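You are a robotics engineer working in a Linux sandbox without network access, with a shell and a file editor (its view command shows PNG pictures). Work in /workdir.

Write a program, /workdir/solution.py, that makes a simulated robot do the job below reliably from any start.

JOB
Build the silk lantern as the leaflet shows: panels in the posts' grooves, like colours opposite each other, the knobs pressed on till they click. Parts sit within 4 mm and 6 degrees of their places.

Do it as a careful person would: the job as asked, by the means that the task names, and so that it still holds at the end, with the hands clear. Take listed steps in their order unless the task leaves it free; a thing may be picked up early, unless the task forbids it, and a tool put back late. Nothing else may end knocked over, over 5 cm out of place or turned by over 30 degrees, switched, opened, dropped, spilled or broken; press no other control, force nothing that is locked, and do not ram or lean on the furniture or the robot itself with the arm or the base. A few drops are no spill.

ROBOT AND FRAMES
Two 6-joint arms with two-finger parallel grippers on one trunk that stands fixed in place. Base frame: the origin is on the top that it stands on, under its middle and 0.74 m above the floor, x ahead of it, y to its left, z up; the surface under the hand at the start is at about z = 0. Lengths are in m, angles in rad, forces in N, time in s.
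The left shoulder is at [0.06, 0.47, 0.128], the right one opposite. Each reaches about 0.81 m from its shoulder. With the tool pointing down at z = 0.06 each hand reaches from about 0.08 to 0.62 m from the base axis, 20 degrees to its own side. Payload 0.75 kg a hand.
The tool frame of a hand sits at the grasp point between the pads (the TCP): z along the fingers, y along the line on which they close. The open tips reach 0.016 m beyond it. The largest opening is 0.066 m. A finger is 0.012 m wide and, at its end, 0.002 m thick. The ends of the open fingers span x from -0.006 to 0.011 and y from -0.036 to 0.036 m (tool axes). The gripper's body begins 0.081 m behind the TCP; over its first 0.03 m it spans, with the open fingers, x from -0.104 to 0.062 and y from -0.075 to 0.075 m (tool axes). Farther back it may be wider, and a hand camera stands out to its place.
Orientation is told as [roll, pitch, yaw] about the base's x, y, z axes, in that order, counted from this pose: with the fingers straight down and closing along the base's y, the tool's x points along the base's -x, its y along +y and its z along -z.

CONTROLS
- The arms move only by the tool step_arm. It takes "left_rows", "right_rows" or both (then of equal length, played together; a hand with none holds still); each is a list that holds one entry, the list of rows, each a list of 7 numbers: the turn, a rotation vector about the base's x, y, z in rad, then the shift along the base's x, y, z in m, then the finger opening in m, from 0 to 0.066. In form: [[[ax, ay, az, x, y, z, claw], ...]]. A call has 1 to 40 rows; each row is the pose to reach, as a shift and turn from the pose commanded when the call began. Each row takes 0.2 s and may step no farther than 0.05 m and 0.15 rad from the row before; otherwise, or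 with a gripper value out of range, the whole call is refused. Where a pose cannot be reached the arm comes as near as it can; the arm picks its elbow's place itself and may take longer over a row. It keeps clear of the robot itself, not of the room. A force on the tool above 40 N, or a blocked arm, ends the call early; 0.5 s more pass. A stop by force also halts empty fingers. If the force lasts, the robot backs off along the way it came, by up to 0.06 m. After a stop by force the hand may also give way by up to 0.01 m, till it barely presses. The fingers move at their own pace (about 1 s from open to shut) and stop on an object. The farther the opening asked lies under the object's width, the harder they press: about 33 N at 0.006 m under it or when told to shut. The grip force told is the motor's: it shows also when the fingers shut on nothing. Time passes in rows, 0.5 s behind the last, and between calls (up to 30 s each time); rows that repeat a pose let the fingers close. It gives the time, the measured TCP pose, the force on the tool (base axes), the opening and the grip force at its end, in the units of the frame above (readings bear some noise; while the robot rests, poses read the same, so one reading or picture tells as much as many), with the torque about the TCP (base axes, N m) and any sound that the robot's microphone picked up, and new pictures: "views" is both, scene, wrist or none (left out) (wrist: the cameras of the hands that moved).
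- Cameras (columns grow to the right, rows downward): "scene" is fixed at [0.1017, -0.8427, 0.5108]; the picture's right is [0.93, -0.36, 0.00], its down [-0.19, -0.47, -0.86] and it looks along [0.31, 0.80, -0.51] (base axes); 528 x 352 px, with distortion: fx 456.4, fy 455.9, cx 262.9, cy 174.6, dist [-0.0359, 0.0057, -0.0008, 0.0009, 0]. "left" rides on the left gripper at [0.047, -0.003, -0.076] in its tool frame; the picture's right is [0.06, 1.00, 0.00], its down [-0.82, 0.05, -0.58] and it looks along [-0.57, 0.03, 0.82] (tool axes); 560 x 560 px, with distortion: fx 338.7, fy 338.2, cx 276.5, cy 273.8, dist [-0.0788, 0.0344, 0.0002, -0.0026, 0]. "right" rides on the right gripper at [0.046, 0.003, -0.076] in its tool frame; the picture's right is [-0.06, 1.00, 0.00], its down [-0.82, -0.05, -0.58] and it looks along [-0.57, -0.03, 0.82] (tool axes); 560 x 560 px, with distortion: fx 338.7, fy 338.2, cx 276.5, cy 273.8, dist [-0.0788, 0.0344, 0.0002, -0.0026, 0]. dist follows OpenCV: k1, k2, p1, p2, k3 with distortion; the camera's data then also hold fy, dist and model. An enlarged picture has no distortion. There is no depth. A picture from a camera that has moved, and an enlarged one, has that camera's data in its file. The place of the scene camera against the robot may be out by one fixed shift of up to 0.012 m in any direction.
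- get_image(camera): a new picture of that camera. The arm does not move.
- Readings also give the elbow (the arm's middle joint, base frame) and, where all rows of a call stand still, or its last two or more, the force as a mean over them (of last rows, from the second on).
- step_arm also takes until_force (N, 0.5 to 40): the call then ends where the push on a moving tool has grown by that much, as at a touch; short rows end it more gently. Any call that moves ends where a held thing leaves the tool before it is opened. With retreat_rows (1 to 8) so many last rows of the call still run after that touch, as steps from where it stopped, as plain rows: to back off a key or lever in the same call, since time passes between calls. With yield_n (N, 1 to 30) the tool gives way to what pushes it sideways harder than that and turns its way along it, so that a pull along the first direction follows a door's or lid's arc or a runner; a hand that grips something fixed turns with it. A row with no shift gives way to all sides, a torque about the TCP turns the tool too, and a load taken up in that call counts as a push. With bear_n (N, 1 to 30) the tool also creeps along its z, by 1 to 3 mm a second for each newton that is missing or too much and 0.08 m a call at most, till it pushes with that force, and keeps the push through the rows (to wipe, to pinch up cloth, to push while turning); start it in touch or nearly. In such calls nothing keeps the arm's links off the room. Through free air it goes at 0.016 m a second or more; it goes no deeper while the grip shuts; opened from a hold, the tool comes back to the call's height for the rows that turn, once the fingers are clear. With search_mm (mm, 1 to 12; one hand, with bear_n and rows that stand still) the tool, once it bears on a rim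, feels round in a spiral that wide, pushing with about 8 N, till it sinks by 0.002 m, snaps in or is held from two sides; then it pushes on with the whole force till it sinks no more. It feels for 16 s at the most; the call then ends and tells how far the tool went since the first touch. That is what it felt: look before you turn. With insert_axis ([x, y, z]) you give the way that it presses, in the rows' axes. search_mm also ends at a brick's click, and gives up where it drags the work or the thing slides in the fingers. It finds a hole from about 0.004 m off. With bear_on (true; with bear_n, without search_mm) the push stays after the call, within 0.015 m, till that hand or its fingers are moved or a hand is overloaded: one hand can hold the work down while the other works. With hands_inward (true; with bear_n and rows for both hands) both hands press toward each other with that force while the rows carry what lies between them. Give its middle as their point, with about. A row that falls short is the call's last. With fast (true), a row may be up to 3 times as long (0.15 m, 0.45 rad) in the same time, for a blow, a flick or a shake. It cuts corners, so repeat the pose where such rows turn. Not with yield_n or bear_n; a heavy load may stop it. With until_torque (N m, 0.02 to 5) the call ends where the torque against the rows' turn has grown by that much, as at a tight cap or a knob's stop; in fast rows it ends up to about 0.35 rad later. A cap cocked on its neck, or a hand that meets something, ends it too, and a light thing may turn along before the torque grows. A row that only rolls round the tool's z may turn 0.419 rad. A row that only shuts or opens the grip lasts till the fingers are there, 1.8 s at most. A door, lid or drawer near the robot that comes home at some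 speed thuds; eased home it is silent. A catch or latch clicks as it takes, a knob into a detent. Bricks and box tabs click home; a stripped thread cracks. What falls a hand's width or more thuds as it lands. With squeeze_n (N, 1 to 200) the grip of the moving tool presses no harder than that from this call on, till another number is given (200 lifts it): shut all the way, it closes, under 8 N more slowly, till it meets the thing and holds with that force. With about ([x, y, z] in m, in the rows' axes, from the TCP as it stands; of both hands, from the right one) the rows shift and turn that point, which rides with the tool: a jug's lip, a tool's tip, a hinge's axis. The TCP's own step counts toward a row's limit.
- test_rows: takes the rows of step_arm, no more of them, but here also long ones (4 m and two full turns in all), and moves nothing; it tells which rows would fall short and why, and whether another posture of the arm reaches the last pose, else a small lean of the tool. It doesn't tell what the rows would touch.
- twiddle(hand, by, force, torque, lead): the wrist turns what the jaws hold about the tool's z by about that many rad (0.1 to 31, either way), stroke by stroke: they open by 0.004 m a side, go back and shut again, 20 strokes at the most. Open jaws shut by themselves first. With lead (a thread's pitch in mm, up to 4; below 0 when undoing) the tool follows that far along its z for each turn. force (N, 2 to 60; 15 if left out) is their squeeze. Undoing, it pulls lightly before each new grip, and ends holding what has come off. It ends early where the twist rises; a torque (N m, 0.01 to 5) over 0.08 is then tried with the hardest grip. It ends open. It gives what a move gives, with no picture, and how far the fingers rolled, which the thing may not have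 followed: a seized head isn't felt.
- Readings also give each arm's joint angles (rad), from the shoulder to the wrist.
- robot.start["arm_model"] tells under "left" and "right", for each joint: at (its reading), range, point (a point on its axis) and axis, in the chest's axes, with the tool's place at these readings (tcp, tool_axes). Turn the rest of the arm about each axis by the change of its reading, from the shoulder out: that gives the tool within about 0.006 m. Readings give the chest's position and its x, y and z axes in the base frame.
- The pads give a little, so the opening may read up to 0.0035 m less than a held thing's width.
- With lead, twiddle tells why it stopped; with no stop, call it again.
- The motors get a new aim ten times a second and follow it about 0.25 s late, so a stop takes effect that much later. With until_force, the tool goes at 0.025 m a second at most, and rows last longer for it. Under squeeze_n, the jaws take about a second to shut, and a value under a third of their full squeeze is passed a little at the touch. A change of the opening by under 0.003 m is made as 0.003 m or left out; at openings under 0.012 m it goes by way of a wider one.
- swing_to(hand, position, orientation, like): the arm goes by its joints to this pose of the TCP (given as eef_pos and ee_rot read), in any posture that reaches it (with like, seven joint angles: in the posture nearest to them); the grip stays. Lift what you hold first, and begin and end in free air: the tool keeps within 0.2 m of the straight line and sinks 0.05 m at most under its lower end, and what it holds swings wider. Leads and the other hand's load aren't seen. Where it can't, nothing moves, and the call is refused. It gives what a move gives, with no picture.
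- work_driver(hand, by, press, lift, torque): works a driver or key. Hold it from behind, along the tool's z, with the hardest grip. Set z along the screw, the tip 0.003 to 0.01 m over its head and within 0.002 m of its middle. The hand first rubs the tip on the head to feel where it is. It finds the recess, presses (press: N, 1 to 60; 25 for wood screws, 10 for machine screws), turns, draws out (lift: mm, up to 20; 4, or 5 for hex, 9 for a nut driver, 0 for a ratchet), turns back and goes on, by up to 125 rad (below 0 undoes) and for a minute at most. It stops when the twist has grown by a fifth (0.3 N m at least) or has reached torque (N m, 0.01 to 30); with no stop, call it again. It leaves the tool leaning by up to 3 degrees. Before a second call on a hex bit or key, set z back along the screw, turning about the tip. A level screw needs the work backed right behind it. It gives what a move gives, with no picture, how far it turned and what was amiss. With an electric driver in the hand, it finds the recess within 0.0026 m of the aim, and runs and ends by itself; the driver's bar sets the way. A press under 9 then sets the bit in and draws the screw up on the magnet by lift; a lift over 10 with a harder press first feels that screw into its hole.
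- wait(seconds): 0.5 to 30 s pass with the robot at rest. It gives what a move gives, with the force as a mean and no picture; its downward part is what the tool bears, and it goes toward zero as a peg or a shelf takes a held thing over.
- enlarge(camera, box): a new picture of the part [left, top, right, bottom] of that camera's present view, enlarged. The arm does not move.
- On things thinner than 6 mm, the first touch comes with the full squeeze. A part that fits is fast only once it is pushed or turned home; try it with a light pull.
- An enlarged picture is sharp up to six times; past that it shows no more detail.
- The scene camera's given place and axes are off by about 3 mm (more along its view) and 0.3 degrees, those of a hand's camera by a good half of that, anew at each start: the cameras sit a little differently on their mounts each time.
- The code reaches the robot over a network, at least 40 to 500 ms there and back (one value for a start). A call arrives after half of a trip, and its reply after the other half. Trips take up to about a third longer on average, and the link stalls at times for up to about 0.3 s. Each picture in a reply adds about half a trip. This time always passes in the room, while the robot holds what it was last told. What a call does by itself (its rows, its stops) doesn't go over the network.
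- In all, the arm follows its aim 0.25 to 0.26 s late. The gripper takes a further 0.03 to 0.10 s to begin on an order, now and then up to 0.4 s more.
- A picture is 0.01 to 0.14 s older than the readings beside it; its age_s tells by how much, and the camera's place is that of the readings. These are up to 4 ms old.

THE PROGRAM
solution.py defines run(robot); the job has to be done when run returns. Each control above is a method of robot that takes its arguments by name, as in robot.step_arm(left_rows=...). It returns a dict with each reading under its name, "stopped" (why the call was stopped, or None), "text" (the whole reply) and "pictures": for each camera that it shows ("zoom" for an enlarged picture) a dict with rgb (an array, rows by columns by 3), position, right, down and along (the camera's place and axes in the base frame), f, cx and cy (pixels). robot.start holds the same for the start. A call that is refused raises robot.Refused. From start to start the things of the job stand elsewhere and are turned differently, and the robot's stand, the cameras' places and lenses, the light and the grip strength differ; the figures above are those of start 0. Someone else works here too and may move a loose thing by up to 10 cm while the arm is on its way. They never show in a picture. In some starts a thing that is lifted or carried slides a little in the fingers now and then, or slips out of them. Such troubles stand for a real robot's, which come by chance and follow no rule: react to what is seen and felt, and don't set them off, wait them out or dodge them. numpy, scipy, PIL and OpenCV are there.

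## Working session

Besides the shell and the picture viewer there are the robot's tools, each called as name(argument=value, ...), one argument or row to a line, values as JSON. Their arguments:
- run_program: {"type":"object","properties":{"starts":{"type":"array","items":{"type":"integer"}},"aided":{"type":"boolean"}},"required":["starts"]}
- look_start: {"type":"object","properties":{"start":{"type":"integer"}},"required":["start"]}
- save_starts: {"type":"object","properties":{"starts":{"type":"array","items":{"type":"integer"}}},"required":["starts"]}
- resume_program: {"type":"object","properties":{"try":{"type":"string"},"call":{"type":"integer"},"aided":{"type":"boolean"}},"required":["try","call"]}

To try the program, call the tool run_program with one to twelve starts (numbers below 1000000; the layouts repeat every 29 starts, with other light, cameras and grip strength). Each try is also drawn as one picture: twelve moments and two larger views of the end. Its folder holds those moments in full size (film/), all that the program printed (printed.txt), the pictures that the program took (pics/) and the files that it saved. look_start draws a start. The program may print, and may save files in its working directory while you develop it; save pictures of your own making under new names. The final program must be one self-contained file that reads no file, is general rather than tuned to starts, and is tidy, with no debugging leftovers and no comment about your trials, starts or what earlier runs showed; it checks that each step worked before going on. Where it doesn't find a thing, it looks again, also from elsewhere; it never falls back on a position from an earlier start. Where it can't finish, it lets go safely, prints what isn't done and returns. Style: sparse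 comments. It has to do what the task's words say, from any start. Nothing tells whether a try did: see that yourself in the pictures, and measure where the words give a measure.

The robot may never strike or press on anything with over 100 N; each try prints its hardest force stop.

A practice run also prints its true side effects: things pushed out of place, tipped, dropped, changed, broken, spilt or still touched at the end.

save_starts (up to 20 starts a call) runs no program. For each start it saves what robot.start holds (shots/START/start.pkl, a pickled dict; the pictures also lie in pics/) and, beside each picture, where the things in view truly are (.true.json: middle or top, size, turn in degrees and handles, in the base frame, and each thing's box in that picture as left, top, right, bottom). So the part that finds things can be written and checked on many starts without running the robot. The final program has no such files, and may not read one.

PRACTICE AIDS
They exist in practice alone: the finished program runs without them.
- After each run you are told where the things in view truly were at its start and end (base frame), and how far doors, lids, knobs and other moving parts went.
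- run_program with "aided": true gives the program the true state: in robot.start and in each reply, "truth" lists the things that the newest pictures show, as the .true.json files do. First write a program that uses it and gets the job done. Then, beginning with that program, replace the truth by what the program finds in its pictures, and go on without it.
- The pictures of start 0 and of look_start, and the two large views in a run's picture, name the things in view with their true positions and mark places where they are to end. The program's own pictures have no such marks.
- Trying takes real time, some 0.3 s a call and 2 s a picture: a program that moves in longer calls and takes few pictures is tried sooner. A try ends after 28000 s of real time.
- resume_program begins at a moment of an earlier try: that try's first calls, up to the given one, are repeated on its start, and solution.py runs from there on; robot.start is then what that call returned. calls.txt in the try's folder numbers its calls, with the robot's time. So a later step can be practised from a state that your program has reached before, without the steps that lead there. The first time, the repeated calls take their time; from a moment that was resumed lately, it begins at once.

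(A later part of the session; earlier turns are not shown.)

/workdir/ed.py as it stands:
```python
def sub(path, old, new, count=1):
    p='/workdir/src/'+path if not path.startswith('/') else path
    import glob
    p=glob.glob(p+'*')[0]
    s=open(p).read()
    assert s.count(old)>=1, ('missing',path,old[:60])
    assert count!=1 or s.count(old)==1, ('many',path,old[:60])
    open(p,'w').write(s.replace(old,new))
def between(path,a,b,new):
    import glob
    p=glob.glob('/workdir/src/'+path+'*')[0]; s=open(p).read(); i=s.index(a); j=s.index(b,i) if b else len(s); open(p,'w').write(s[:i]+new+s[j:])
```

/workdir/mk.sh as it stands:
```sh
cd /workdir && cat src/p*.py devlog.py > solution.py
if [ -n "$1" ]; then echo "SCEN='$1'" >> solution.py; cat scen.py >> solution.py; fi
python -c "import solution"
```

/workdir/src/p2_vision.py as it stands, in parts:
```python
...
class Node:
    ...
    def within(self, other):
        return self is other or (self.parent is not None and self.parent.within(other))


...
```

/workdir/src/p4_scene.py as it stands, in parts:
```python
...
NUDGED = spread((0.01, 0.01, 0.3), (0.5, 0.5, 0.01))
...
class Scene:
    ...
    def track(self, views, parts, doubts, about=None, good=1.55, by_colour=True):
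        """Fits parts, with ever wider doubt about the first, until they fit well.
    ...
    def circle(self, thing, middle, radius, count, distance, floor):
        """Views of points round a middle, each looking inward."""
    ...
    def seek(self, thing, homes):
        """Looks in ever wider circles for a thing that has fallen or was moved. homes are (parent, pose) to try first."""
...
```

```bash
cd /workdir && cat src/p4_scene.py; cat devlog.py
```

```text
# ---------------------------------------------------------------- what is where

HALF = np.arange(0, 180, 4) * DEG
ON_TABLE = spread((0.01, 0.01, 3), (4, 4, 0.05))
NUDGED = spread((0.01, 0.01, 0.3), (0.5, 0.5, 0.01))
IN_STAND = {'post': spread((0.3, 0.3, 1), (0.6, 0.6, 0.2)), 'panel': spread((1.8, 0.2, 0.3), (0.7, 2.5, 0.2))}
IN_HOLDER = [pose(c * 0.03 / PITCH + Z * STAND_FLOOR) for c in CORNERS]
COUNTS = {'base': 1, 'candle': 1, 'holder': 1, 'panel': 4, 'frame': 1, 'knob': 4}

TURNED = np.arange(-44, 45, 4) * DEG
LYING = {'candle': pose((-0.024, 0, 0.019), rot_y(90 * DEG)), 'knob': pose((-0.012, 0, 0.0082), rot_y(81.6 * DEG)),
         'post': pose((-0.068, 0, 0.01), rot_y(90 * DEG)), 'panel': pose((0, 0.057, 0.0025), rot_x(90 * DEG))}


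def leaflet_shape():
    s = Shape()
    s.solid([(x, y, z) for y in (-215, 215) for x, z in ((-3, 0), (125, 270), (200, 270), (200, 0))], PAPER)
    return s.done()


def leaflet_pattern():
    """Bare table before its foot and beside it, paper behind."""
    x, y = np.meshgrid(*[np.arange(-100, 101) * CELL / MM] * 2)
    before = (x > -25) & (x < -3) & (np.abs(y) < 205)
    behind = (x > 2) & (x < 16) & (np.abs(y) < 205)
    beside = (x > 2) & (x < 16) & (np.abs(np.abs(y) - 232) < 12)
    kernel = (behind / behind.sum() - 0.8 * before / before.sum() - 0.2 * beside / beside.sum()).astype(np.float32)
    return [(WAX, 0.0, kernel), (TABLE, 0.0, -kernel)]


def groove_turn(world, views, T):
    """The quarter turn that lays the grooves of a post at T where its faces show dark middles, and whether that is sure."""
    votes, counts = np.zeros(4), np.full(4, 15)
    for view, k in itertools.product(views, range(4)):
        F = inv(view.pose()) @ T @ pose(R=rot_z(k * np.pi / 2))
        eye = inv(F)[:3, 3] - X * 0.01
        if eye[0] < max(0.02, 0.4 * abs(eye[1])):
            continue
        points = apply(F, np.array([(10, y, z) for z in range(30, 135, 5) for y in (-6.6, 0, 6.6)]) * MM)
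        pixels = view.pixels(points)
        depth = cast(world.bodies(), view.pose(), points / points[:, 2:], 0.3 * MM)[0]
        good = ((depth > points[:, 2] - 2 * MM) & view.inside(pixels)).reshape(-1, 3).all(1)
        light = pick_up(view.tones, pixels[None])[0, :, 0].reshape(-1, 3)[good]
        votes[k] += (np.clip(np.minimum(light[:, 0], light[:, 2]) - light[:, 1], -0.1, 0.4) - 0.1).sum()
        counts[k] += good.sum()
    fits = np.array([np.roll([1, 1, -1, -1], k) @ (votes / counts) for k in range(4)])
    return pose(R=rot_z(fits.argmax() * np.pi / 2)), np.diff(np.sort(fits))[-1] > 0.15


def unrest(shape, T, others):
    """How far a thing at T is from resting on the table and the others: sunk in, or short of support on some side."""
    mine, theirs = apply(T, shape.cloud), np.concatenate([apply(S, other.cloud) for other, S in others])
    gap = np.min([mine[:, 2]] + [other.distance(apply(inv(S), mine)) for other, S in others], axis=0)
    gap = np.r_[gap, shape.distance(apply(inv(T), theirs))]
    beyond = (np.r_[mine, theirs] - apply(T, shape.middle)) @ ring(1, 0, 16).T > -4 * MM
    return max(-gap.min(), np.where(beyond, gap[:, None], FAR).min(0).max())


class Scene:
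    """Finds the parts and keeps track of them."""

    def __init__(self, robot):
        self.robot, self.world = robot, World()
        self.right, self.left = Arm(robot, self.world, 'right'), Arm(robot, self.world, 'left')
        self.shapes = {'base': base_shape(), 'candle': candle_shape(), 'post': post_shape(), 'frame': frame_shape(),
                       'knob': knob_shape(), **{colour: panel_shape(colour) for colour in (PINK, TEAL, SILK)}}
        self.shapes['plain post'] = post_shape(())
        self.shapes['holder'] = compound([(self.shapes['plain post'], T) for T in IN_HOLDER])
        self.parts, self.views, self.base = [], [], None
        self.leaflet = Node(self.world, 'leaflet', None, pose())
        for name, low, high in (('unseen', (100, -650, 0), (800, 800, 172)), ('back', (560, -650, 0), (900, 800, 265)),
                                ('other work', (150, 290, 0), (800, 800, 60)), ('other stand', (450, 270, 0), (800, 800, 170)),
                                ('other leaflet', (560, 250, 0), (800, 800, 270)), ('pole', (-150, -45, 0), (42, 45, 600))):
            self.world.keep_out[name] = plain_shape(low, high, BLACK), pose()
        for arm in (self.right, self.left):
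            self.world.keep_out[arm.side] = foot_shape(), pose(arm.chain.shoulder)

    def all(self, name):
        return [part for part in self.parts if part.name == name]

    def add(self, name, T, sigma=ON_TABLE, kind=None, parent=None):
        self.parts.append(Node(self.world, name, parent, T, sigma, self.shapes[kind or name]))
        return self.parts[-1]

    def refit(self, views, parts):
        """Fits parts to earlier views, one after the other."""
        found = []
        for view in views:
            tool, now = view.camera.parent, view.camera.parent.q
            self.world.joints_moved(tool, view.q)
            found += fit(self.world, [view], parts).values()
            self.world.joints_moved(tool, now)
        return np.array(found)

    def take_in(self, view):
        """Uses one more view of the survey; the base is the first thing to be looked for."""
        self.views.append(view)
        if self.base is None:
            score, T = Plan([view]).search(pattern([(self.shapes['base'], pose())], [0.027]), TURNED, 1)[0]
            if score < 0.75:
                return
            self.base = self.add('base', T, spread((0.01, 0.01, 4), (25, 25, 0.05)))
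            self.refit(self.views[::-1], [self.base])
        else:
            fit(self.world, [view], self.parts)

    def find_parts(self, panels):
        """Looks through the views so far for what is still missing."""
        plan = Plan(self.views)
        score, T = plan.search(leaflet_pattern(), np.arange(-24, 25, 3) * DEG, 1)[0]
        if score > 0.5:
            self.leaflet.T, self.leaflet.shape = T, leaflet_shape()
            self.world.keep_out.pop('back', None)
            plan.bar(self.leaflet.shape, T)
        for name, least, heights, yaws in (('frame', 0.6, [0.009], TURNED), ('candle', 0.42, [0.025, 0.046, 0.056], [0]),
                                           ('knob', 0.5, [0.018], [0]), ('holder', 0.42, [0.09, 0.135, 0.156], TURNED)):
            for score, T in plan.search(pattern([(self.shapes[name], pose())], heights), yaws, 6, 0.02):
                if score > least and len(self.all(name)) < COUNTS[name] and self.vacant(T, 0.02):
                    self.add(name, T)
        if panels and not self.all('panel'):
            self.find_panels(plan)
        self.parts.sort(key=lambda part: -part.shape.radius)
        self.refit(self.views, self.parts)

    def vacant(self, T, room):
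        return all(norm((part.pose() - T)[:2, 3]) > room for part in self.parts)

    def find_panels(self, plan):
        parts = [(self.shapes[SILK], pose(Z * STAND_FLOOR))]
        cuts = pattern(parts, [0.07, 0.1, 0.118], WOOD) + pattern(parts, [0.1], SILK)
        first = plan.search(cuts, HALF, 1)[0][1]
        row = [(score, T) for score, T in plan.search(cuts, yaw_of(first) + np.arange(-2, 3, 2) * DEG, 12, 0.028)
               if score > 0.25 and abs((inv(first) @ T)[0, 3]) < 0.015 and norm((T - first)[:2, 3]) < 0.16][:4]
        offsets = np.sort([(inv(first) @ T)[:3, 3] for _, T in row], axis=0)
        if len(row) < 4 or np.abs(np.diff(offsets[:, 1]) - 0.046).max() > 0.014:
            return
        T = first @ pose((np.median(offsets[:, 0]), offsets[:, 1].mean(), 0))
        rack = Node(self.world, 'rack', None, T, ON_TABLE, plain_shape((-58, -90, 0), (58, 90, 28), PINE))
        panels = [self.add('panel', pose((0, y, STAND_FLOOR)), IN_STAND['panel'], SILK, rack)
                  for y in offsets[:, 1] - offsets[:, 1].mean()]
        self.refit(self.views, panels)
        pinkness = np.array([self.pinkness(panel) for panel in panels])
        say('pinkness', pinkness)
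        for panel, value in zip(panels, pinkness):
            panel.shape = self.shapes[PINK if value > np.median(pinkness) else TEAL]
        if np.diff(np.sort(pinkness))[1] < 0.25:
            self.parts = [part for part in self.parts if part not in panels]
            for node in (rack, *panels):
                node.shape = None

    def pinkness(self, panel):
        sums = {}
        for colour in (PINK, TEAL):
            panel.shape = self.shapes[colour]
            sums[colour] = np.array([colour_match(self.world, view, panel) for view in self.views])
        return np.average(sums[PINK][:, 0] - sums[TEAL][:, 0], weights=sums[PINK][:, 1] + 1)

    def track(self, views, parts, doubts, about=None, good=1.55, by_colour=True):
        """Fits parts, with ever wider doubt about the first, until they fit well.

        Gives how well (up to 2), or None if they are out of sight.
        """
        world, results = self.world, []
        saved = world.snapshot()
        for sigma in doubts:
            world.restore(saved)
            world.doubt(parts[0], sigma, about)
            shares, marks = self.refit(views, parts).T
            colours, areas = np.array([colour_match(world, view, parts[0]) for view in views]).T
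            seen = marks.sum() > 5 and areas.sum() > 60
            score = shares @ marks / (marks.sum() + 0.1)
            score += colours @ areas / (areas.sum() + 1) if by_colour else score
            results.append((seen * score - 0.04 * len(results), seen, world.snapshot()))
            say('   track', parts[0].name, shares, marks.astype(int), colours, areas.astype(int))
            if results[-1][0] > good or not results[0][1]:
                break
        score, seen, state = max(results, key=lambda result: result[0])
        world.restore(state if score > 1.0 else saved)
        return score if seen else None

    def peek(self, arm, target, distance, way=-Z, within=45 * DEG, ignore=(), floor=0.07):
        """Takes the camera to where it sees the target, and gives its view; None if there is no such place."""
        if not arm.held:
            arm.claw = WIDE
        q = arm.viewpoint(np.array(target), distance, way, within, floor, ignore)
        if q is None:
            return None
        arm.travel(q)
        return arm.look()

    def park(self, arm):
        q = arm.chain.solve(pose(arm.chain.shoulder + (0.24, 0, 0.17), TOOL_DOWN))
        if norm(q - arm.q) > 0.05:
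            arm.travel(q)

    def survey(self):
        right, left = self.right, self.left
        for arm in (left, right):
            arm.resume()
            arm.rise(max(0.005, 0.26 - arm.pose()[2, 3]))
        self.park(left)
        for jitter in (0, 0.05, 0.08):
            for arm, targets in ((right, ((0.3, -0.22), (0.2, -0.2), (0.24, -0.45), (0.42, -0.48), (0.58, -0.44), (0.5, -0.22),
                                          (0.42, -0.02), (0.22, 0.0))), (left, ((0.27, -0.02), (0.33, -0.12), (0.3, 0.12), (0.45, 0.08)))):
                for number, target in enumerate(targets):
                    view = self.peek(arm, np.r_[target + RNG.normal(size=2) * jitter, 0.03], 0.4)
                    if view:
                        if number < 2 and not jitter:
                            fit(self.world, [view], arm.fingers)
                        self.take_in(view)
                self.park(arm)
                self.find_parts(panels=arm is left)
            missing = [name for name, count in COUNTS.items() if len(self.all(name)) < count]
            if not missing:
                break
        else:
            raise Trouble('not found: ' + ', '.join(missing))
        del self.world.keep_out['unseen']
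        holder = self.all('holder')[0]
        turns = self.find_grooves(holder, IN_HOLDER, self.views)
        self.parts.remove(holder)
        holder.shape = plain_shape((-50, -50, 0), (50, 50, 28), PINE)
        for T, turn in zip(IN_HOLDER, turns):
            self.add('post', T @ turn, IN_STAND['post'], parent=holder)

    def find_grooves(self, body, posts, earlier=()):
        """Looks from near at the posts that stand at these poses in a body. Gives the quarter turn of each."""
        right, middle, views = self.right, body.pose()[:3, 3], []
        ways = [body.pose()[:3, :3] @ unit(c) for c in CORNERS]
        for way in sorted(ways, key=lambda way: way @ (right.chain.shoulder - middle)):
            view = self.peek(right, middle + Z * 0.1, 0.24, unit(way * 0.6 - Z), 20 * DEG, [body])
            if view:
                self.track([view], [body], [ON_TABLE * 0.5, ON_TABLE * 2])
                views.append(view)
            turns, sure = zip(*(groove_turn(self.world, [*views, *earlier], body.pose() @ T) for T in posts))
            if all(sure) and len(views) > 1:
                break
        return turns

    # ------------------------------------------------------------ lost things

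    def circle(self, thing, middle, radius, count, distance, floor):
        """Views of points round a middle, each looking inward."""
        views = []
        for angle in RNG.uniform(0, 7) + np.arange(count) * 2 * np.pi / count:
            outward = rot_z(angle)[:, 0]
            target = np.clip(middle + radius * outward, (0.1, -0.52, 0.01), (0.56, 0.2, 0.17))
            arm, other = (self.left, self.right) if target[1] > 0 and not self.left.held else (self.right, self.left)
            self.park(other)
            view = self.peek(arm, target, distance, -Z - 0.5 * outward, 50 * DEG, [thing], floor)
            if view:
                fit(self.world, [view], [part for part in self.parts if not part.within(thing.parent or thing)
                                         and part.shape.radius > 0.04 and not isinstance(part.parent, ToolNode)])
                views.append(view)
        return views

    def seek(self, thing, homes):
        """Looks in ever wider circles for a thing that has fallen or was moved. homes are (parent, pose) to try first."""
        near, views = apply(thing.pose(), thing.shape.middle) * (1, 1, 0) + Z * 0.03, []
        for radius, count in ((0.05, 3), (0.14, 4), (0.25, 6), (0.36, 8)):
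            views += self.circle(thing, near, radius, count, 0.32, 0.15)
            for closer in range(4):
                sure = self.recognise(thing, homes, views)
                if closer and sure > 1.4 - 0.15 * closer:
                    self.park(self.left)
                    return
                if sure < 0.4 or closer == 3:
                    break
                views += self.circle(thing, apply(thing.pose(), thing.shape.middle), 0, 2, 0.17 + thing.shape.radius, 0.07)
        raise Defeat('cannot find the ' + thing.name)

    def evidence(self, node, views):
        bodies = [body for body in self.world.bodies() if body.shape.stuff[0] != BLACK]
        shape = compound([(body.shape, inv(node.pose()) @ body.pose()) for body in bodies
                          if body.within(node) and body.shape.stuff[0] != PINE])
        return Evidence(views, [body for body in bodies if not (body.within(node) or body.within(self.left.tool))], shape)

    def choose(self, node, trials, evidence, views, freely=0):
        """Puts a node at the best of the trials (parent, pose, doubt, favour). Gives how sure that is; over 1 will do.

        The best so far is then tried again freely, so many times.
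        """
        world, saved = self.world, self.world.snapshot()
        others = world.things(but=[part for part in world.bodies() if part.within(node)])
        best = -9, 0, saved, None
        for trial in trials + [None] * freely:
            parent, T, sigma, favour = trial or (None, best[3], spread(9, 0.15 * node.shape.radius / MM), 0)
            if T is None:
                break
            world.restore(saved)
            world.place(node, parent, T, np.zeros(6))
            if evidence.scores(node.pose()[None])[0] < 0.08:
                continue
            middle = apply(node.pose(), node.shape.middle)
            clearest = sorted(views, key=lambda view: -evidence.worth(view, middle))[:4]
            edges = self.track(clearest, [part for part in self.parts if part.within(node)], [sigma], node.level(), by_colour=False) or 0
            colours = evidence.scores(node.pose()[None])[0]
            if not parent and norm(middle[:2] - self.base.pose()[:2, 3]) > 0.025:
                favour -= 20 * np.clip(unrest(node.shape, node.pose(), others) - 4 * MM, 0, 0.012)
            say('   guess', node.name, favour, edges, colours, apply(node.pose(), node.shape.middle) * 1000, node.pose()[:3, 2])
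            if colours + 0.5 * edges + favour > best[0]:
                best = colours + 0.5 * edges + favour, min(colours / 0.3, edges / 1.1), world.snapshot(), node.pose()
        world.restore(best[2])
        return best[1]

    def recognise(self, thing, homes, views):
        """Puts a lost thing, and the stand that it is in, where they fit the views best. Gives how sure that is."""
        stand, sure = thing if thing is self.base else thing.parent, 0
        if stand:
            evidence = self.evidence(stand, views)
            trials = [(None, T, ON_TABLE * 1.5, 0) for T in evidence.search(stand.T[:3, :3], 40 * DEG)]
            sure = self.choose(stand, [(None, stand.T, NUDGED, 0.15), *trials], evidence, views)
        if thing is not stand:
            if thing.name == 'post':
                thing.shape = self.shapes['plain post']
            evidence = self.evidence(thing, views)
            rests, small = evidence.search(np.eye(3)), thing.name == 'knob'
            if thing.name in LYING:
                lying = LYING[thing.name]
                rests += [T @ inv(lying) @ pose(R=rot_z(angle * DEG)) @ lying for T in evidence.search(lying[:3, :3])
                          for angle in range(0, 360, 45 if small else 90)]
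            trials = [(parent, T, spread((tilt, tilt, 1), (tilt, tilt, tilt)), 0.1 + 0.1 * bool(parent) - 0.02 * tilt)
                      for parent, T in homes for tilt in (0.7, 3)]
            trials += [(None, T, spread((3, 3, 20), (3, 3, 0.7)) if small else spread((0.01, 0.01, 6), (4, 4, 0.05)), 0.1) for T in rests]
            trials += [(None, T, spread(6, 4), 0) for T in [thing.pose(), *evidence.search()]]
            sure = self.choose(thing, trials, evidence, views, 4)
            if thing.name == 'post' and thing.parent:
                thing.shape = self.shapes['post']
            if thing.name in ('panel', 'frame') and thing.pose()[2, 2] < 0:
                self.world.place(thing, None, thing.pose() @ pose(2 * thing.shape.middle, rot_y(np.pi)), spread(1, 1))
        say('note', 'found', thing.name, sure, apply(thing.pose(), thing.shape.middle) * 1000, tilt_of(thing.pose()) / DEG)
        return sure


import pickle as _pk, traceback as _tb, time as _time, resource as _rs
_st={}
def _f(x):
    if isinstance(x,(float,np.floating)): return '%.2f'%x
    if isinstance(x,(list,tuple,np.ndarray)): return '['+' '.join(_f(y) for y in x)+']'
    return str(x)
def say(*a):
    r=_st.get('r'); print('%d t%.0f '%(r.n,r.clock)+' '.join(_f(x) for x in a),file=r.txt,flush=True) if r else print(*map(_f,a))
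class Log:
    def __init__(s,robot):
        s.r=robot; s.start=robot.start; s.Refused=robot.Refused; s.clock=0; s.n=-1
        s.txt=open('say.txt','w'); s.out=open('log.pkl','wb'); s.add(('start',{},robot.start))
    def add(s,x): s.n+=1; _pk.dump(x,s.out); s.out.flush()
    def __getattr__(s,n):
        f=getattr(s.r,n)
        def g(**kw):
            try: r=f(**kw)
            except s.Refused as e: say('REFUSED',n,str(e)[:200]); s.add((n,kw,{'refused':str(e)})); raise
            s.clock=r.get('clock',s.clock); k=dict(r); k['pictures']={c:dict(p,rgb=cv2.imencode('.png',np.ascontiguousarray(p['rgb']))[1]) for c,p in r.get('pictures',{}).items()}
            s.add((n,kw,k))
            if r.get('stopped') or r.get('heard') or 'out of reach' in r.get('text',''): say('!!',n,r.get('stopped'),r.get('heard'),'OUT OF REACH' if 'out of reach' in r['text'] else '')
            return r
        return g
_run=run
def run(robot):
    r=_st['r']=Log(robot); t0=_time.process_time()
    try: _run(r)
    except Exception: say(_tb.format_exc()); print(_tb.format_exc()[-600:])
    say('cpu',_time.process_time()-t0,_rs.getrusage(0).ru_maxrss//1024)
```

```bash
cd /workdir && cat > /tmp/e.py <<'EOF'
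from ed import *
sub('p4','''            views += self.circle(thing, near, radius, count, 0.32, 0.15)
''','''            views += self.circle(thing, near, radius, count, 0.32, 0.15)
            if not thing.within(self.base) and (self.track(views, [self.base], [NUDGED * 5]) or 0) < 1.0 and self.in_sight(self.base, views):
                self.seek(self.base, [])
''')
EOF
grep -n "def within" -A6 src/p2_vision.py; grep -n "def colour_match" -A25 src/p2_vision.py; grep -n "def fit" -A50 src/p2_vision.py
```

```text
35:    def within(self, other):
36-        return self is other or (self.parent is not None and self.parent.within(other))
37-
38-
39-class ToolNode(Node):
40-    """The true tool: joint offsets, sag under gravity and loose play on top of the readings."""
41-
505:def colour_match(world, view, body):
506-    """The share of the body's expected pixels that have its colours, and how many pixels those are."""
507-    T = view.pose()
508-    seen = apply(inv(T) @ body.pose(), body.shape.cloud)
509-    if seen[:, 2].max() < 0.02:
510-        return 0.0, 0
511-    pixels = view.pixels(seen[seen[:, 2] > 0.01])
512-    low, high = np.clip([pixels.min(0), pixels.max(0)], 0, view.size - 1)
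513-    pixels, bodies = RNG.uniform(low, high, (1200, 2)), world.bodies()
514-    _, who, stuff = cast(bodies, T, view.rays(pixels), 0.25 * MM)
515-    mine = who == bodies.index(body)
516-    total = sum(view.shows(s, pixels[None, mine & (stuff == s)]).sum() for s in set(stuff[mine]))
517-    return total / max(mine.sum(), 1), int(mine.mean() * np.prod(high - low))
518-
519-
520-# ---------------------------------------------------------------- finding things on the table
521-
522-CELL = 2.5 * MM
523-
524-
525-def pattern(parts, heights, only=None):
526-    """Level cuts through (shape, pose) parts: where the chief material is (+) and just is not (-)."""
527-    reach = int((max(norm(apply(T, shape.cloud)[:, :2]).max() for shape, T in parts) + 0.022) / CELL)
528-    grid = np.stack(np.meshgrid(*[np.arange(-reach, reach + 1) * CELL] * 2), -1)
529-    cuts = []
530-    for z in heights:
402:def fit(world, views, bodies):
403-    """Fits the bodies to the views. Gives, for each, the share of its marks that lie on edges and their number."""
404-    size = len(world.P)
405-    moved, eye = np.zeros(size), np.eye(size)
406-
407-    def settle(marks, widths, P, moved):
408-        for width in widths:
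409-            H, g = np.zeros((size, size)), np.zeros(size)
410-            for m in marks:
411-                A = world.relative(m.body, m.view.camera)
412-                h, pull = m.information(width)
413-                H += A.T @ h @ A
414-                g += A.T @ pull
415-            d = np.linalg.solve(eye + P @ H, P @ g - moved)
416-            world.nudge(d)
417-            moved = moved + d
418-        P = np.linalg.solve(eye + P @ H, P)
419-        return (P + P.T) / 2, moved
420-
421-    P = world.P
422-    for view, body in itertools.product(views, bodies):
423-        m = Marks(world, view, body)
424-        if len(m) < 8:
425-            continue
426-        A = world.relative(body, view.camera)
427-        cover, J = A @ P @ A.T, m.project()[1]
428-        doubt = np.sqrt(np.einsum('nij,jk,nik->', J, cover, J) / len(m))
429-        d = np.zeros(size)
430-        if doubt > 2.5:
431-            d = P @ A.T @ np.linalg.solve(cover + 1e-14 * np.eye(6), m.search(cover, 5 if doubt > 8 else 4))
432-            world.nudge(d)
433-            m = Marks(world, view, body)
434-        if len(m):
435-            m.measure(8)
436-            P, d = settle([m], (2.2, 1.6, 1.2, 1.0), P, d)
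437-        moved += d
438-    for view in views:
439-        view.slopes.clear()
440-    marks = [m for m in (Marks(world, view, body) for view in views for body in bodies) if len(m)]
441-    for m in marks:
442-        m.measure(5)
443-    if marks:
444-        world.P, _ = settle(marks, (1.2, 0.9, 0.7, 0.7), world.P, moved)
445-    found = {}
446-    for body in bodies:
447-        mine = [m for m in marks if m.body is body]
448-        for m in mine:
449-            m.match(1.0)
450-        quality = np.concatenate([m.quality for m in mine] + [[]])
451-        found[body] = (float((quality > 0.25).mean()) if len(quality) else 0.0, len(quality))
452-    return found
```

```bash
cd /workdir && cat > /tmp/e.py <<'EOF'
from ed import *
sub('p4','''0.17 + thing.shape.radius, 0.07)
''','''0.17 + thing.shape.radius, 0.07)
            score = None if thing is self.base else self.track(views[-count:], [self.base], [NUDGED * 5])
            if score is not None and score < 1.05:
                self.seek(self.base, [])
''')
EOF
PYTHONPATH=. python /tmp/e.py && ./mk.sh && cp -r src src_v5 && cat nt.sh sm.py
```

```text
# notes of runs: nt.sh prefix [max]
for d in runs/$1*; do echo "${d#runs/}: $(grep -E " note |!!|cpu" $d/say.txt | grep -v snap | cut -d' ' -f1,4- | sed 's/\.\([0-9]\)[0-9]/.\1/g; s/\([0-9][0-9]\)\.[0-9]/\1/g; s/[][]//g; s/cannot get hold of the fallen panel/CANT/; s/ slipped out of the hand/ slip/; s/ the / /g; s/step_arm//; s/None//g; s/  */ /g' | sed "s/stopped in row \([0-9]*\) (\(.\).*/STOP\1\2/; s/found panel/fp/" | cut -c1-60 | awk '{k=$2} k=="found"{if(l)next_=1; l=$0; next} {if(l)print l; l=""; print} END{if(l)print l}' | uniq -f1 | head -${2:-30} | tr '\n' '|')"; done
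# compact summary of runs: sm.py prefix...
import sys,glob,re
for pre in sys.argv[1:]:
  for d in sorted(glob.glob('runs/%s*'%pre)):
    try: L=open(d+'/say.txt').read().split('\n')
    except Exception: print(d,'no log'); continue
    out=[]; 
    for l in L:
        w=l.split()
        if len(w)<3: continue
        if w[2]=='plan': out.append(w[3][:2])
        elif w[2]=='pass': out[-1]+='H'
        elif w[2]=='settled': out[-1]+='.'
        elif w[2]=='!!' and 'snap' not in l: out.append('<%s %s>'%(w[0],' '.join(x for x in w[4:] if x!='None')[:32]))
        elif w[2]=='REFUSED': out.append('<%s refused>'%w[0])
        elif w[2]=='note': out.append('<%s %s>'%(w[0],' '.join(w[3:])[:50]))
        elif w[2]=='cpu': out.append('%s/%s'%(w[0],w[1]))
    print(d[5:],' '.join(out))
```

run_program(
  starts=[116,117,118,119,120,121],
)

```text
start 116: the program ran to its end; ended at 1115 s after 623 calls; force stops 0; side effects: none; picture: runs/049_start116/film.png
truly, at the start (base frame, m): lantern base middle [0.374, -0.209, 0.015], turned 87.0 degrees; battery candle middle [0.228, -0.137, 0.033], turned 66.0 degrees; grooved post middle [0.427, -0.346, 0.088], turned -93.0 degrees; grooved post middle [0.424, -0.406, 0.088], turned -3.0 degrees; grooved post middle [0.484, -0.41, 0.088], turned -93.0 degrees; grooved post middle [0.487, -0.35, 0.088], turned 177.0 degrees; pink silk panel middle [0.394, 0.072, 0.065], turned 12.0 degrees; teal silk panel middle [0.403, 0.031, 0.065], turned 12.0 degrees; pink silk panel middle [0.423, -0.063, 0.065], turned 12.0 degrees; teal silk panel middle [0.413, -0.014, 0.065], turned 12.0 degrees; lantern frame middle [0.194, 0.014, 0.006], turned -13.0 degrees; brass knob middle [0.219, -0.351, 0.013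], turned -90.0 degrees; brass knob middle [0.543, -0.377, 0.013], turned 51.0 degrees; brass knob middle [0.501, -0.211, 0.013], turned 52.0 degrees; brass knob middle [0.085, -0.22, 0.013], turned 33.0 degrees; poppy stem middle [0.5, 0.357, 0.075], turned -90.0 degrees
truly, at the end (base frame, m): lantern base middle [0.375, -0.209, 0.015], turned 87.0 degrees; grooved post middle [0.324, -0.151, 0.088], turned -93.0 degrees; grooved post middle [0.318, -0.259, 0.088], turned -3.0 degrees; grooved post middle [0.432, -0.158, 0.088], turned 177.0 degrees; grooved post middle [0.425, -0.266, 0.088], turned 87.0 degrees; pink silk panel middle [0.378, -0.154, 0.087], turned 176.0 degrees; teal silk panel middle [0.429, -0.211, 0.087], turned -94.0 degrees; pink silk panel middle [0.371, -0.263, 0.087], turned -3.0 degrees; teal silk panel middle [0.321, -0.205, 0.087], turned 87.0 degrees; lantern frame middle [0.375, -0.208, 0.151], turned -94.0 degrees; brass knob middle [0.317, -0.259, 0.17], turned -61.0 degrees; brass knob middle [0.432, -0.157, 0.17], turned -10.0 degrees; brass knob middle [0.425, -0.266, 0.17], turned -70.0 degrees; brass knob middle [0.324, -0.151, 0.17], turned 11.0 degrees; leaf collar middle [0.26, 0.435, 0.011], turned -60.0 degrees; stepped block middle [0.365, 0.55, 0.027], turned -90.0 degrees

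start 117: the program ran to its end; ended at 1045 s after 501 calls; force stops 0; side effects: lantern panel0 is still touched; picture: runs/049_start117/film.png
truly, at the start (base frame, m): lantern base middle [0.301, -0.208, 0.015], turned -2.0 degrees; battery candle middle [0.157, -0.326, 0.033], turned 5.0 degrees; grooved post middle [0.371, -0.395, 0.088], turned -92.0 degrees; grooved post middle [0.369, -0.455, 0.088], turned -2.0 degrees; grooved post middle [0.429, -0.457, 0.088], turned -92.0 degrees; grooved post middle [0.431, -0.397, 0.088], turned 178.0 degrees; pink silk panel middle [0.491, 0.101, 0.065], turned -7.0 degrees; teal silk panel middle [0.486, 0.06, 0.065], turned -7.0 degrees; pink silk panel middle [0.475, -0.036, 0.065], turned -7.0 degrees; teal silk panel middle [0.481, 0.014, 0.065], turned -7.0 degrees; lantern frame middle [0.235, 0.023, 0.006], turned -75.0 degrees; brass knob middle [0.175, -0.209, 0.013], turned 87.0 degrees; brass knob middle [0.13, -0.228, 0.013], turned 12.0 degrees; brass knob middle [0.498, -0.336, 0.013], turned 57.0 degrees; brass knob middle [0.537, -0.447, 0.013], turned -48.0 degrees; stepped block middle [0.365, 0.55, 0.027], turned -90.0 degrees
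truly, at the end (base frame, m): lantern base middle [0.301, -0.208, 0.015], turned -2.0 degrees; battery candle middle [0.301, -0.208, 0.041], turned -13.0 degrees; grooved post middle [0.249, -0.152, 0.088], turned -92.0 degrees; grooved post middle [0.245, -0.26, 0.088], turned -2.0 degrees; grooved post middle [0.357, -0.156, 0.088], turned 178.0 degrees; grooved post middle [0.353, -0.264, 0.088], turned 88.0 degrees; pink silk panel middle [0.351, -0.229, 0.242], turned -92.0 degrees; teal silk panel middle [0.303, -0.154, 0.087], turned 178.0 degrees; pink silk panel middle [0.247, -0.206, 0.087], turned -92.0 degrees; teal silk panel middle [0.299, -0.262, 0.087], turned 177.0 degrees; lantern frame middle [0.235, 0.023, 0.006], turned -75.0 degrees; brass knob middle [0.175, -0.209, 0.013], turned 87.0 degrees; brass knob middle [0.13, -0.228, 0.013], turned 12.0 degrees; brass knob middle [0.498, -0.336, 0.013], turned 57.0 degrees; brass knob middle [0.537, -0.447, 0.013], turned -48.0 degrees; stepped block middle [0.365, 0.55, 0.027], turned -90.0 degrees
Setback: the base is not in its place

    ~~~~~~~~~^^^^^^^^^^^^^^^^^^^^^^^^^^^^^^^^^^^^^^^^^^^^^^^^^^^^^^^^^
  File "solution.py", line 1685, in seek
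    sure = self.recognise(thing, homes, views)
  File "solution.py", line 1737, in recognise
    sure = self.choose(stand, [(None, stand.T, NUDGED, 0.15), *trials], evidence, views)
  File "solution.py", line 1717, in choose
    if evidence.scores(node.pose()[None])[0] < 0.08:
       ~~~~~~~~~~~~~~~^^^^^^^^^^^^^^^^^^^
  File "solution.py", line 1000, in scores
    return total.mean(1) / (count.mean(1) + 0.7)
           ^^^^^^^^^^
AttributeError: 'int' object has no attribute 'mean'

start 118: the program ran to its end; ended at 1301 s after 651 calls; force stops 0; side effects: none; picture: runs/049_start118/film.png
truly, at the start (base frame, m): lantern base middle [0.306, -0.209, 0.015], turned -83.0 degrees; battery candle middle [0.109, -0.249, 0.033], turned -88.0 degrees; grooved post middle [0.44, -0.293, 0.088], turned -92.0 degrees; grooved post middle [0.437, -0.353, 0.088], turned -2.0 degrees; grooved post middle [0.497, -0.355, 0.088], turned -92.0 degrees; grooved post middle [0.5, -0.295, 0.088], turned 178.0 degrees; pink silk panel middle [0.439, 0.059, 0.065], turned -2.0 degrees; teal silk panel middle [0.437, 0.017, 0.065], turned -2.0 degrees; pink silk panel middle [0.434, -0.079, 0.065], turned -2.0 degrees; teal silk panel middle [0.436, -0.029, 0.065], turned -2.0 degrees; lantern frame middle [0.173, 0.078, 0.006], turned -85.0 degrees; brass knob middle [0.207, -0.366, 0.013], turned 147.0 degrees; brass knob middle [0.461, -0.18, 0.013], turned -110.0 degrees; brass knob middle [0.298, -0.361, 0.013], turned 36.0 degrees; brass knob middle [0.167, -0.192, 0.013], turned -144.0 degrees; poppy stem middle [0.5, 0.357, 0.075], turned -90.0 degrees
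truly, at the end (base frame, m): lantern base middle [0.306, -0.208, 0.015], turned -83.0 degrees; grooved post middle [0.246, -0.161, 0.088], turned -83.0 degrees; grooved post middle [0.259, -0.268, 0.088], turned 7.0 degrees; grooved post middle [0.353, -0.148, 0.088], turned -174.0 degrees; grooved post middle [0.366, -0.256, 0.088], turned 97.0 degrees; pink silk panel middle [0.3, -0.154, 0.087], turned -173.0 degrees; teal silk panel middle [0.36, -0.202, 0.087], turned -83.0 degrees; pink silk panel middle [0.312, -0.262, 0.087], turned 7.0 degrees; teal silk panel middle [0.252, -0.215, 0.087], turned 97.0 degrees; lantern frame middle [0.306, -0.208, 0.151], turned -83.0 degrees; brass knob middle [0.259, -0.268, 0.17], turned -175.0 degrees; brass knob middle [0.353, -0.148, 0.17], turned -74.0 degrees; brass knob middle [0.246, -0.161, 0.17], turned -93.0 degrees; brass knob middle [0.366, -0.256, 0.17], turned 73.0 degrees; leaf collar middle [0.26, 0.435, 0.011], turned -60.0 degrees; stepped block middle [0.365, 0.55, 0.027], turned -90.0 degrees
Setback: the knob is not in its place

start 119: the program ran to its end; ended at 1332 s after 748 calls; force stops 0; side effects: none; picture: runs/049_start119/film.png
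truly, at the start (base frame, m): lantern base middle [0.465, -0.208, 0.015], turned -91.0 degrees; battery candle middle [0.638, -0.463, 0.033], turned -34.0 degrees; grooved post middle [0.38, -0.361, 0.088], turned -89.0 degrees; grooved post middle [0.381, -0.421, 0.088], turned 1.0 degrees; grooved post middle [0.441, -0.419, 0.088], turned -89.0 degrees; grooved post middle [0.44, -0.359, 0.088], turned -179.0 degrees; pink silk panel middle [0.453, 0.162, 0.065], turned 5.0 degrees; teal silk panel middle [0.456, 0.121, 0.065], turned 5.0 degrees; pink silk panel middle [0.464, 0.025, 0.065], turned 5.0 degrees; teal silk panel middle [0.46, 0.075, 0.065], turned 5.0 degrees; lantern frame middle [0.2, 0.116, 0.006], turned -136.0 degrees; brass knob middle [0.402, -0.072, 0.013], turned 49.0 degrees; brass knob middle [0.275, -0.353, 0.013], turned -94.0 degrees; brass knob middle [0.497, -0.35, 0.013], turned -42.0 degrees; brass knob middle [0.582, -0.47, 0.013], turned -66.0 degrees; stepped block middle [0.365, 0.55, 0.027], turned -90.0 degrees
truly, at the end (base frame, m): lantern base middle [0.404, -0.241, 0.015], turned -91.0 degrees; grooved post middle [0.351, -0.186, 0.088], turned -91.0 degrees; grooved post middle [0.349, -0.294, 0.088], turned -1.0 degrees; grooved post middle [0.459, -0.188, 0.088], turned 179.0 degrees; grooved post middle [0.457, -0.296, 0.088], turned 89.0 degrees; pink silk panel middle [0.405, -0.187, 0.087], turned 179.0 degrees; teal silk panel middle [0.458, -0.242, 0.087], turned -91.0 degrees; pink silk panel middle [0.404, -0.295, 0.087], turned 179.0 degrees; teal silk panel middle [0.35, -0.24, 0.087], turned -91.0 degrees; lantern frame middle [0.404, -0.241, 0.151], turned 89.0 degrees; brass knob middle [0.46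, -0.187, 0.17], turned -12.0 degrees; brass knob middle [0.348, -0.295, 0.17], turned -63.0 degrees; brass knob middle [0.351, -0.186, 0.17], turned 0.0 degrees; brass knob middle [0.457, -0.296, 0.17], turned 8.0 degrees; leaf collar middle [0.26, 0.435, 0.011], turned -60.0 degrees; stepped block middle [0.365, 0.55, 0.027], turned -90.0 degrees
Setback: the candle is not in its place

start 120: the program ran to its end; ended at 1169 s after 631 calls; force stops 0; side effects: none; picture: runs/049_start120/film.png
truly, at the start (base frame, m): lantern base middle [0.256, -0.16, 0.015], turned 5.0 degrees; battery candle middle [0.427, -0.473, 0.033], turned 119.0 degrees; grooved post middle [0.432, -0.335, 0.088], turned -97.0 degrees; grooved post middle [0.424, -0.395, 0.088], turned -7.0 degrees; grooved post middle [0.483, -0.403, 0.088], turned -97.0 degrees; grooved post middle [0.491, -0.343, 0.088], turned 173.0 degrees; pink silk panel middle [0.482, 0.132, 0.065], turned 4.0 degrees; teal silk panel middle [0.485, 0.091, 0.065], turned 4.0 degrees; pink silk panel middle [0.492, -0.005, 0.065], turned 4.0 degrees; teal silk panel middle [0.488, 0.045, 0.065], turned 4.0 degrees; lantern frame middle [0.33, 0.08, 0.006], turned 4.0 degrees; brass knob middle [0.111, -0.159, 0.013], turned -144.0 degrees; brass knob middle [0.369, -0.098, 0.013], turned 74.0 degrees; brass knob middle [0.417, -0.235, 0.013], turned -32.0 degrees; brass knob middle [0.281, -0.371, 0.013], turned -86.0 degrees; stepped block middle [0.365, 0.55, 0.027], turned -90.0 degrees
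truly, at the end (base frame, m): lantern base middle [0.256, -0.16, 0.015], turned 5.0 degrees; grooved post middle [0.207, -0.218, 0.088], turned 5.0 degrees; grooved post middle [0.314, -0.209, 0.088], turned 94.0 degrees; grooved post middle [0.198, -0.11, 0.088], turned -85.0 degrees; grooved post middle [0.306, -0.101, 0.088], turned -175.0 degrees; pink silk panel middle [0.31, -0.156, 0.087], turned -85.0 degrees; teal silk panel middle [0.251, -0.105, 0.087], turned -176.0 degrees; pink silk panel middle [0.202, -0.164, 0.087], turned -85.0 degrees; teal silk panel middle [0.261, -0.213, 0.087], turned -176.0 degrees; lantern frame middle [0.256, -0.16, 0.151], turned 94.0 degrees; brass knob middle [0.314, -0.209, 0.17], turned 84.0 degrees; brass knob middle [0.306, -0.101, 0.17], turned -143.0 degrees; brass knob middle [0.198, -0.11, 0.17], turned 19.0 degrees; brass knob middle [0.207, -0.218, 0.17], turned -51.0 degrees; leaf collar middle [0.26, 0.435, 0.011], turned -60.0 degrees; leaf collar middle [0.255, 0.55, 0.011], turned -108.0 degrees

start 121: the program ran to its end; ended at 1311 s after 725 calls; force stops 0; side effects: none; picture: runs/049_start121/film.png
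truly, at the start (base frame, m): lantern base middle [0.377, -0.15, 0.015], turned -85.0 degrees; battery candle middle [0.261, -0.44, 0.033], turned -174.0 degrees; grooved post middle [0.414, -0.449, 0.088], turned -73.0 degrees; grooved post middle [0.432, -0.507, 0.088], turned 17.0 degrees; grooved post middle [0.489, -0.489, 0.088], turned -73.0 degrees; grooved post middle [0.471, -0.431, 0.088], turned -163.0 degrees; pink silk panel middle [0.427, 0.169, 0.065], turned 6.0 degrees; teal silk panel middle [0.432, 0.128, 0.065], turned 6.0 degrees; pink silk panel middle [0.442, 0.032, 0.065], turned 6.0 degrees; teal silk panel middle [0.437, 0.082, 0.065], turned 6.0 degrees; lantern frame middle [0.17, 0.042, 0.006], turned -112.0 degrees; brass knob middle [0.492, -0.09, 0.013], turned 130.0 degrees; brass knob middle [0.491, -0.277, 0.013], turned -89.0 degrees; brass knob middle [0.227, -0.2, 0.013], turned 3.0 degrees; brass knob middle [0.264, -0.304, 0.013], turned 112.0 degrees; panel holder middle [0.434, 0.103, 0.014], turned -84.0 degrees
truly, at the end (base frame, m): lantern base middle [0.377, -0.15, 0.015], turned -85.0 degrees; grooved post middle [0.328, -0.209, 0.088], turned 5.0 degrees; grooved post middle [0.436, -0.199, 0.088], turned 95.0 degrees; grooved post middle [0.425, -0.091, 0.088], turned -175.0 degrees; grooved post middle [0.318, -0.101, 0.088], turned -84.0 degrees; pink silk panel middle [0.371, -0.096, 0.087], turned -175.0 degrees; pink silk panel middle [0.382, -0.204, 0.087], turned -174.0 degrees; teal silk panel middle [0.323, -0.155, 0.087], turned -85.0 degrees; lantern frame middle [0.377, -0.15, 0.151], turned -175.0 degrees; brass knob middle [0.436, -0.199, 0.17], turned 107.0 degrees; brass knob middle [0.425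, -0.091, 0.17], turned -116.0 degrees; brass knob middle [0.318, -0.101, 0.17], turned -36.0 degrees; brass knob middle [0.328, -0.208, 0.17], turned 148.0 degrees; leaf collar middle [0.26, 0.435, 0.011], turned -60.0 degrees; leaf collar middle [0.255, 0.55, 0.011], turned -108.0 degrees; stepped block middle [0.365, 0.55, 0.027], turned -90.0 degrees
```

```bash
cd /workdir && python sm.py 049; cat sl.sh; tail -32 runs/049_start117/say.txt | cut -c1-170
```

```text
049_start116 <35 aside False knob right [0.40 -0.51] [0.12 -0.07 -0> ca. po. po. po. po. pa. pa. paH. paH. fr. kn. kn. kn. kn. 623/t1115
049_start117 ca. po. po.. po. po. paH. paH. paH. paH. <498 the base is not in its place> 501/t1045
049_start118 ca. po. po. po. po. pa. pa. paH. paH. fr. kn. kn <509 the knob is not in its place> <518 found knob 1.72 [222.08 -379.37 9.56] 75.18> <518 found knob 1.72 [222.36 -379.01 9.46] 73.83> kn <519 aside True knob right [0.14 -0.14] [0.94 0.00 -0.3> <534 aside False knob right [0.34 -0.47] [0.53 -0.00 -0>. kn. kn. 651/t1301
049_start119 <38 draw [-42.55 -14.66 0.00]> <45 draw [-28.67 -20.07 0.00]> ca <55 the candle is not in its place> <64 found candle 1.12 [645.19 -448.04 30.94] 1.33> <68 found candle 1.65 [645.30 -447.87 31.16] 0.71> ca. po. po. po.. po. paH. paH. paH. paH. fr. kn. kn.. kn. kn. 748/t1332
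049_start120 ca. po. po. po. po. paH. paH. paH. paH. fr. kn. kn. kn. kn. 631/t1169
049_start121 <34 aside False knob right [0.44 -0.32] [0.10 0.10 -0.> ca. po.. po. po.. po.. paH. paH. paH.. paH. fr. kn. kn. kn. kn. 725/t1311
# usage: sl.sh dir from to [exclude] : say lines between two calls
awk -v a=$2 -v b=$3 '$1>=a && $1<=b' runs/$1/say.txt | grep -v -E "${4:-track base|zoom}" | cut -d' ' -f1,3- | sed 's/\.\([0-9]\)[0-9]/.\1/g; s/-0\.0/0/g; s/0\.0/0/g; s/  */ /g; s/[][]//g' | cut -c1-120
498 t1038    track base [0.16 0.07 0.15 0.18] [69 58 101 11] [0.58] [18495]
498 t1038    track base [0.38 0.03 0.17 0.00] [72 58 115 1] [0.48] [17070]
498 t1038 note the base is not in its place
501 t1045 Traceback (most recent call last):
  File "solution.py", line 2921, in run
    try: _run(r)
         ~~~~^^^
  File "solution.py", line 2888, in run
    builder.build()
    ~~~~~~~~~~~~~^^
  File "solution.py", line 2871, in build
    self.persist(self.install, name, count)
    ~~~~~~~~~~~~^^^^^^^^^^^^^^^^^^^^^^^^^^^
  File "solution.py", line 2854, in persist
    self.recover()
    ~~~~~~~~~~~~^^
  File "solution.py", line 2839, in recover
    self.seek(thing, self.homes.get(thing, [(thing.parent, thing.T)]))
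    ~~~~~~~~~^^^^^^^^^^^^^^^^^^^^^^^^^^^^^^^^^^^^^^^^^^^^^^^^^^^^^^^^^
  File "solution.py", line 1685, in seek
    sure = self.recognise(thing, homes, views)
  File "solution.py", line 1737, in recognise
    sure = self.choose(stand, [(None, stand.T, NUDGED, 0.15), *trials], evidence, views)
  File "solution.py", line 1717, in choose
    if evidence.scores(node.pose()[None])[0] < 0.08:
       ~~~~~~~~~~~~~~~^^^^^^^^^^^^^^^^^^^
  File "solution.py", line 1000, in scores
    return total.mean(1) / (count.mean(1) + 0.7)
           ^^^^^^^^^^
AttributeError: 'int' object has no attribute 'mean'

501 t1045 cpu 145.54 464
```

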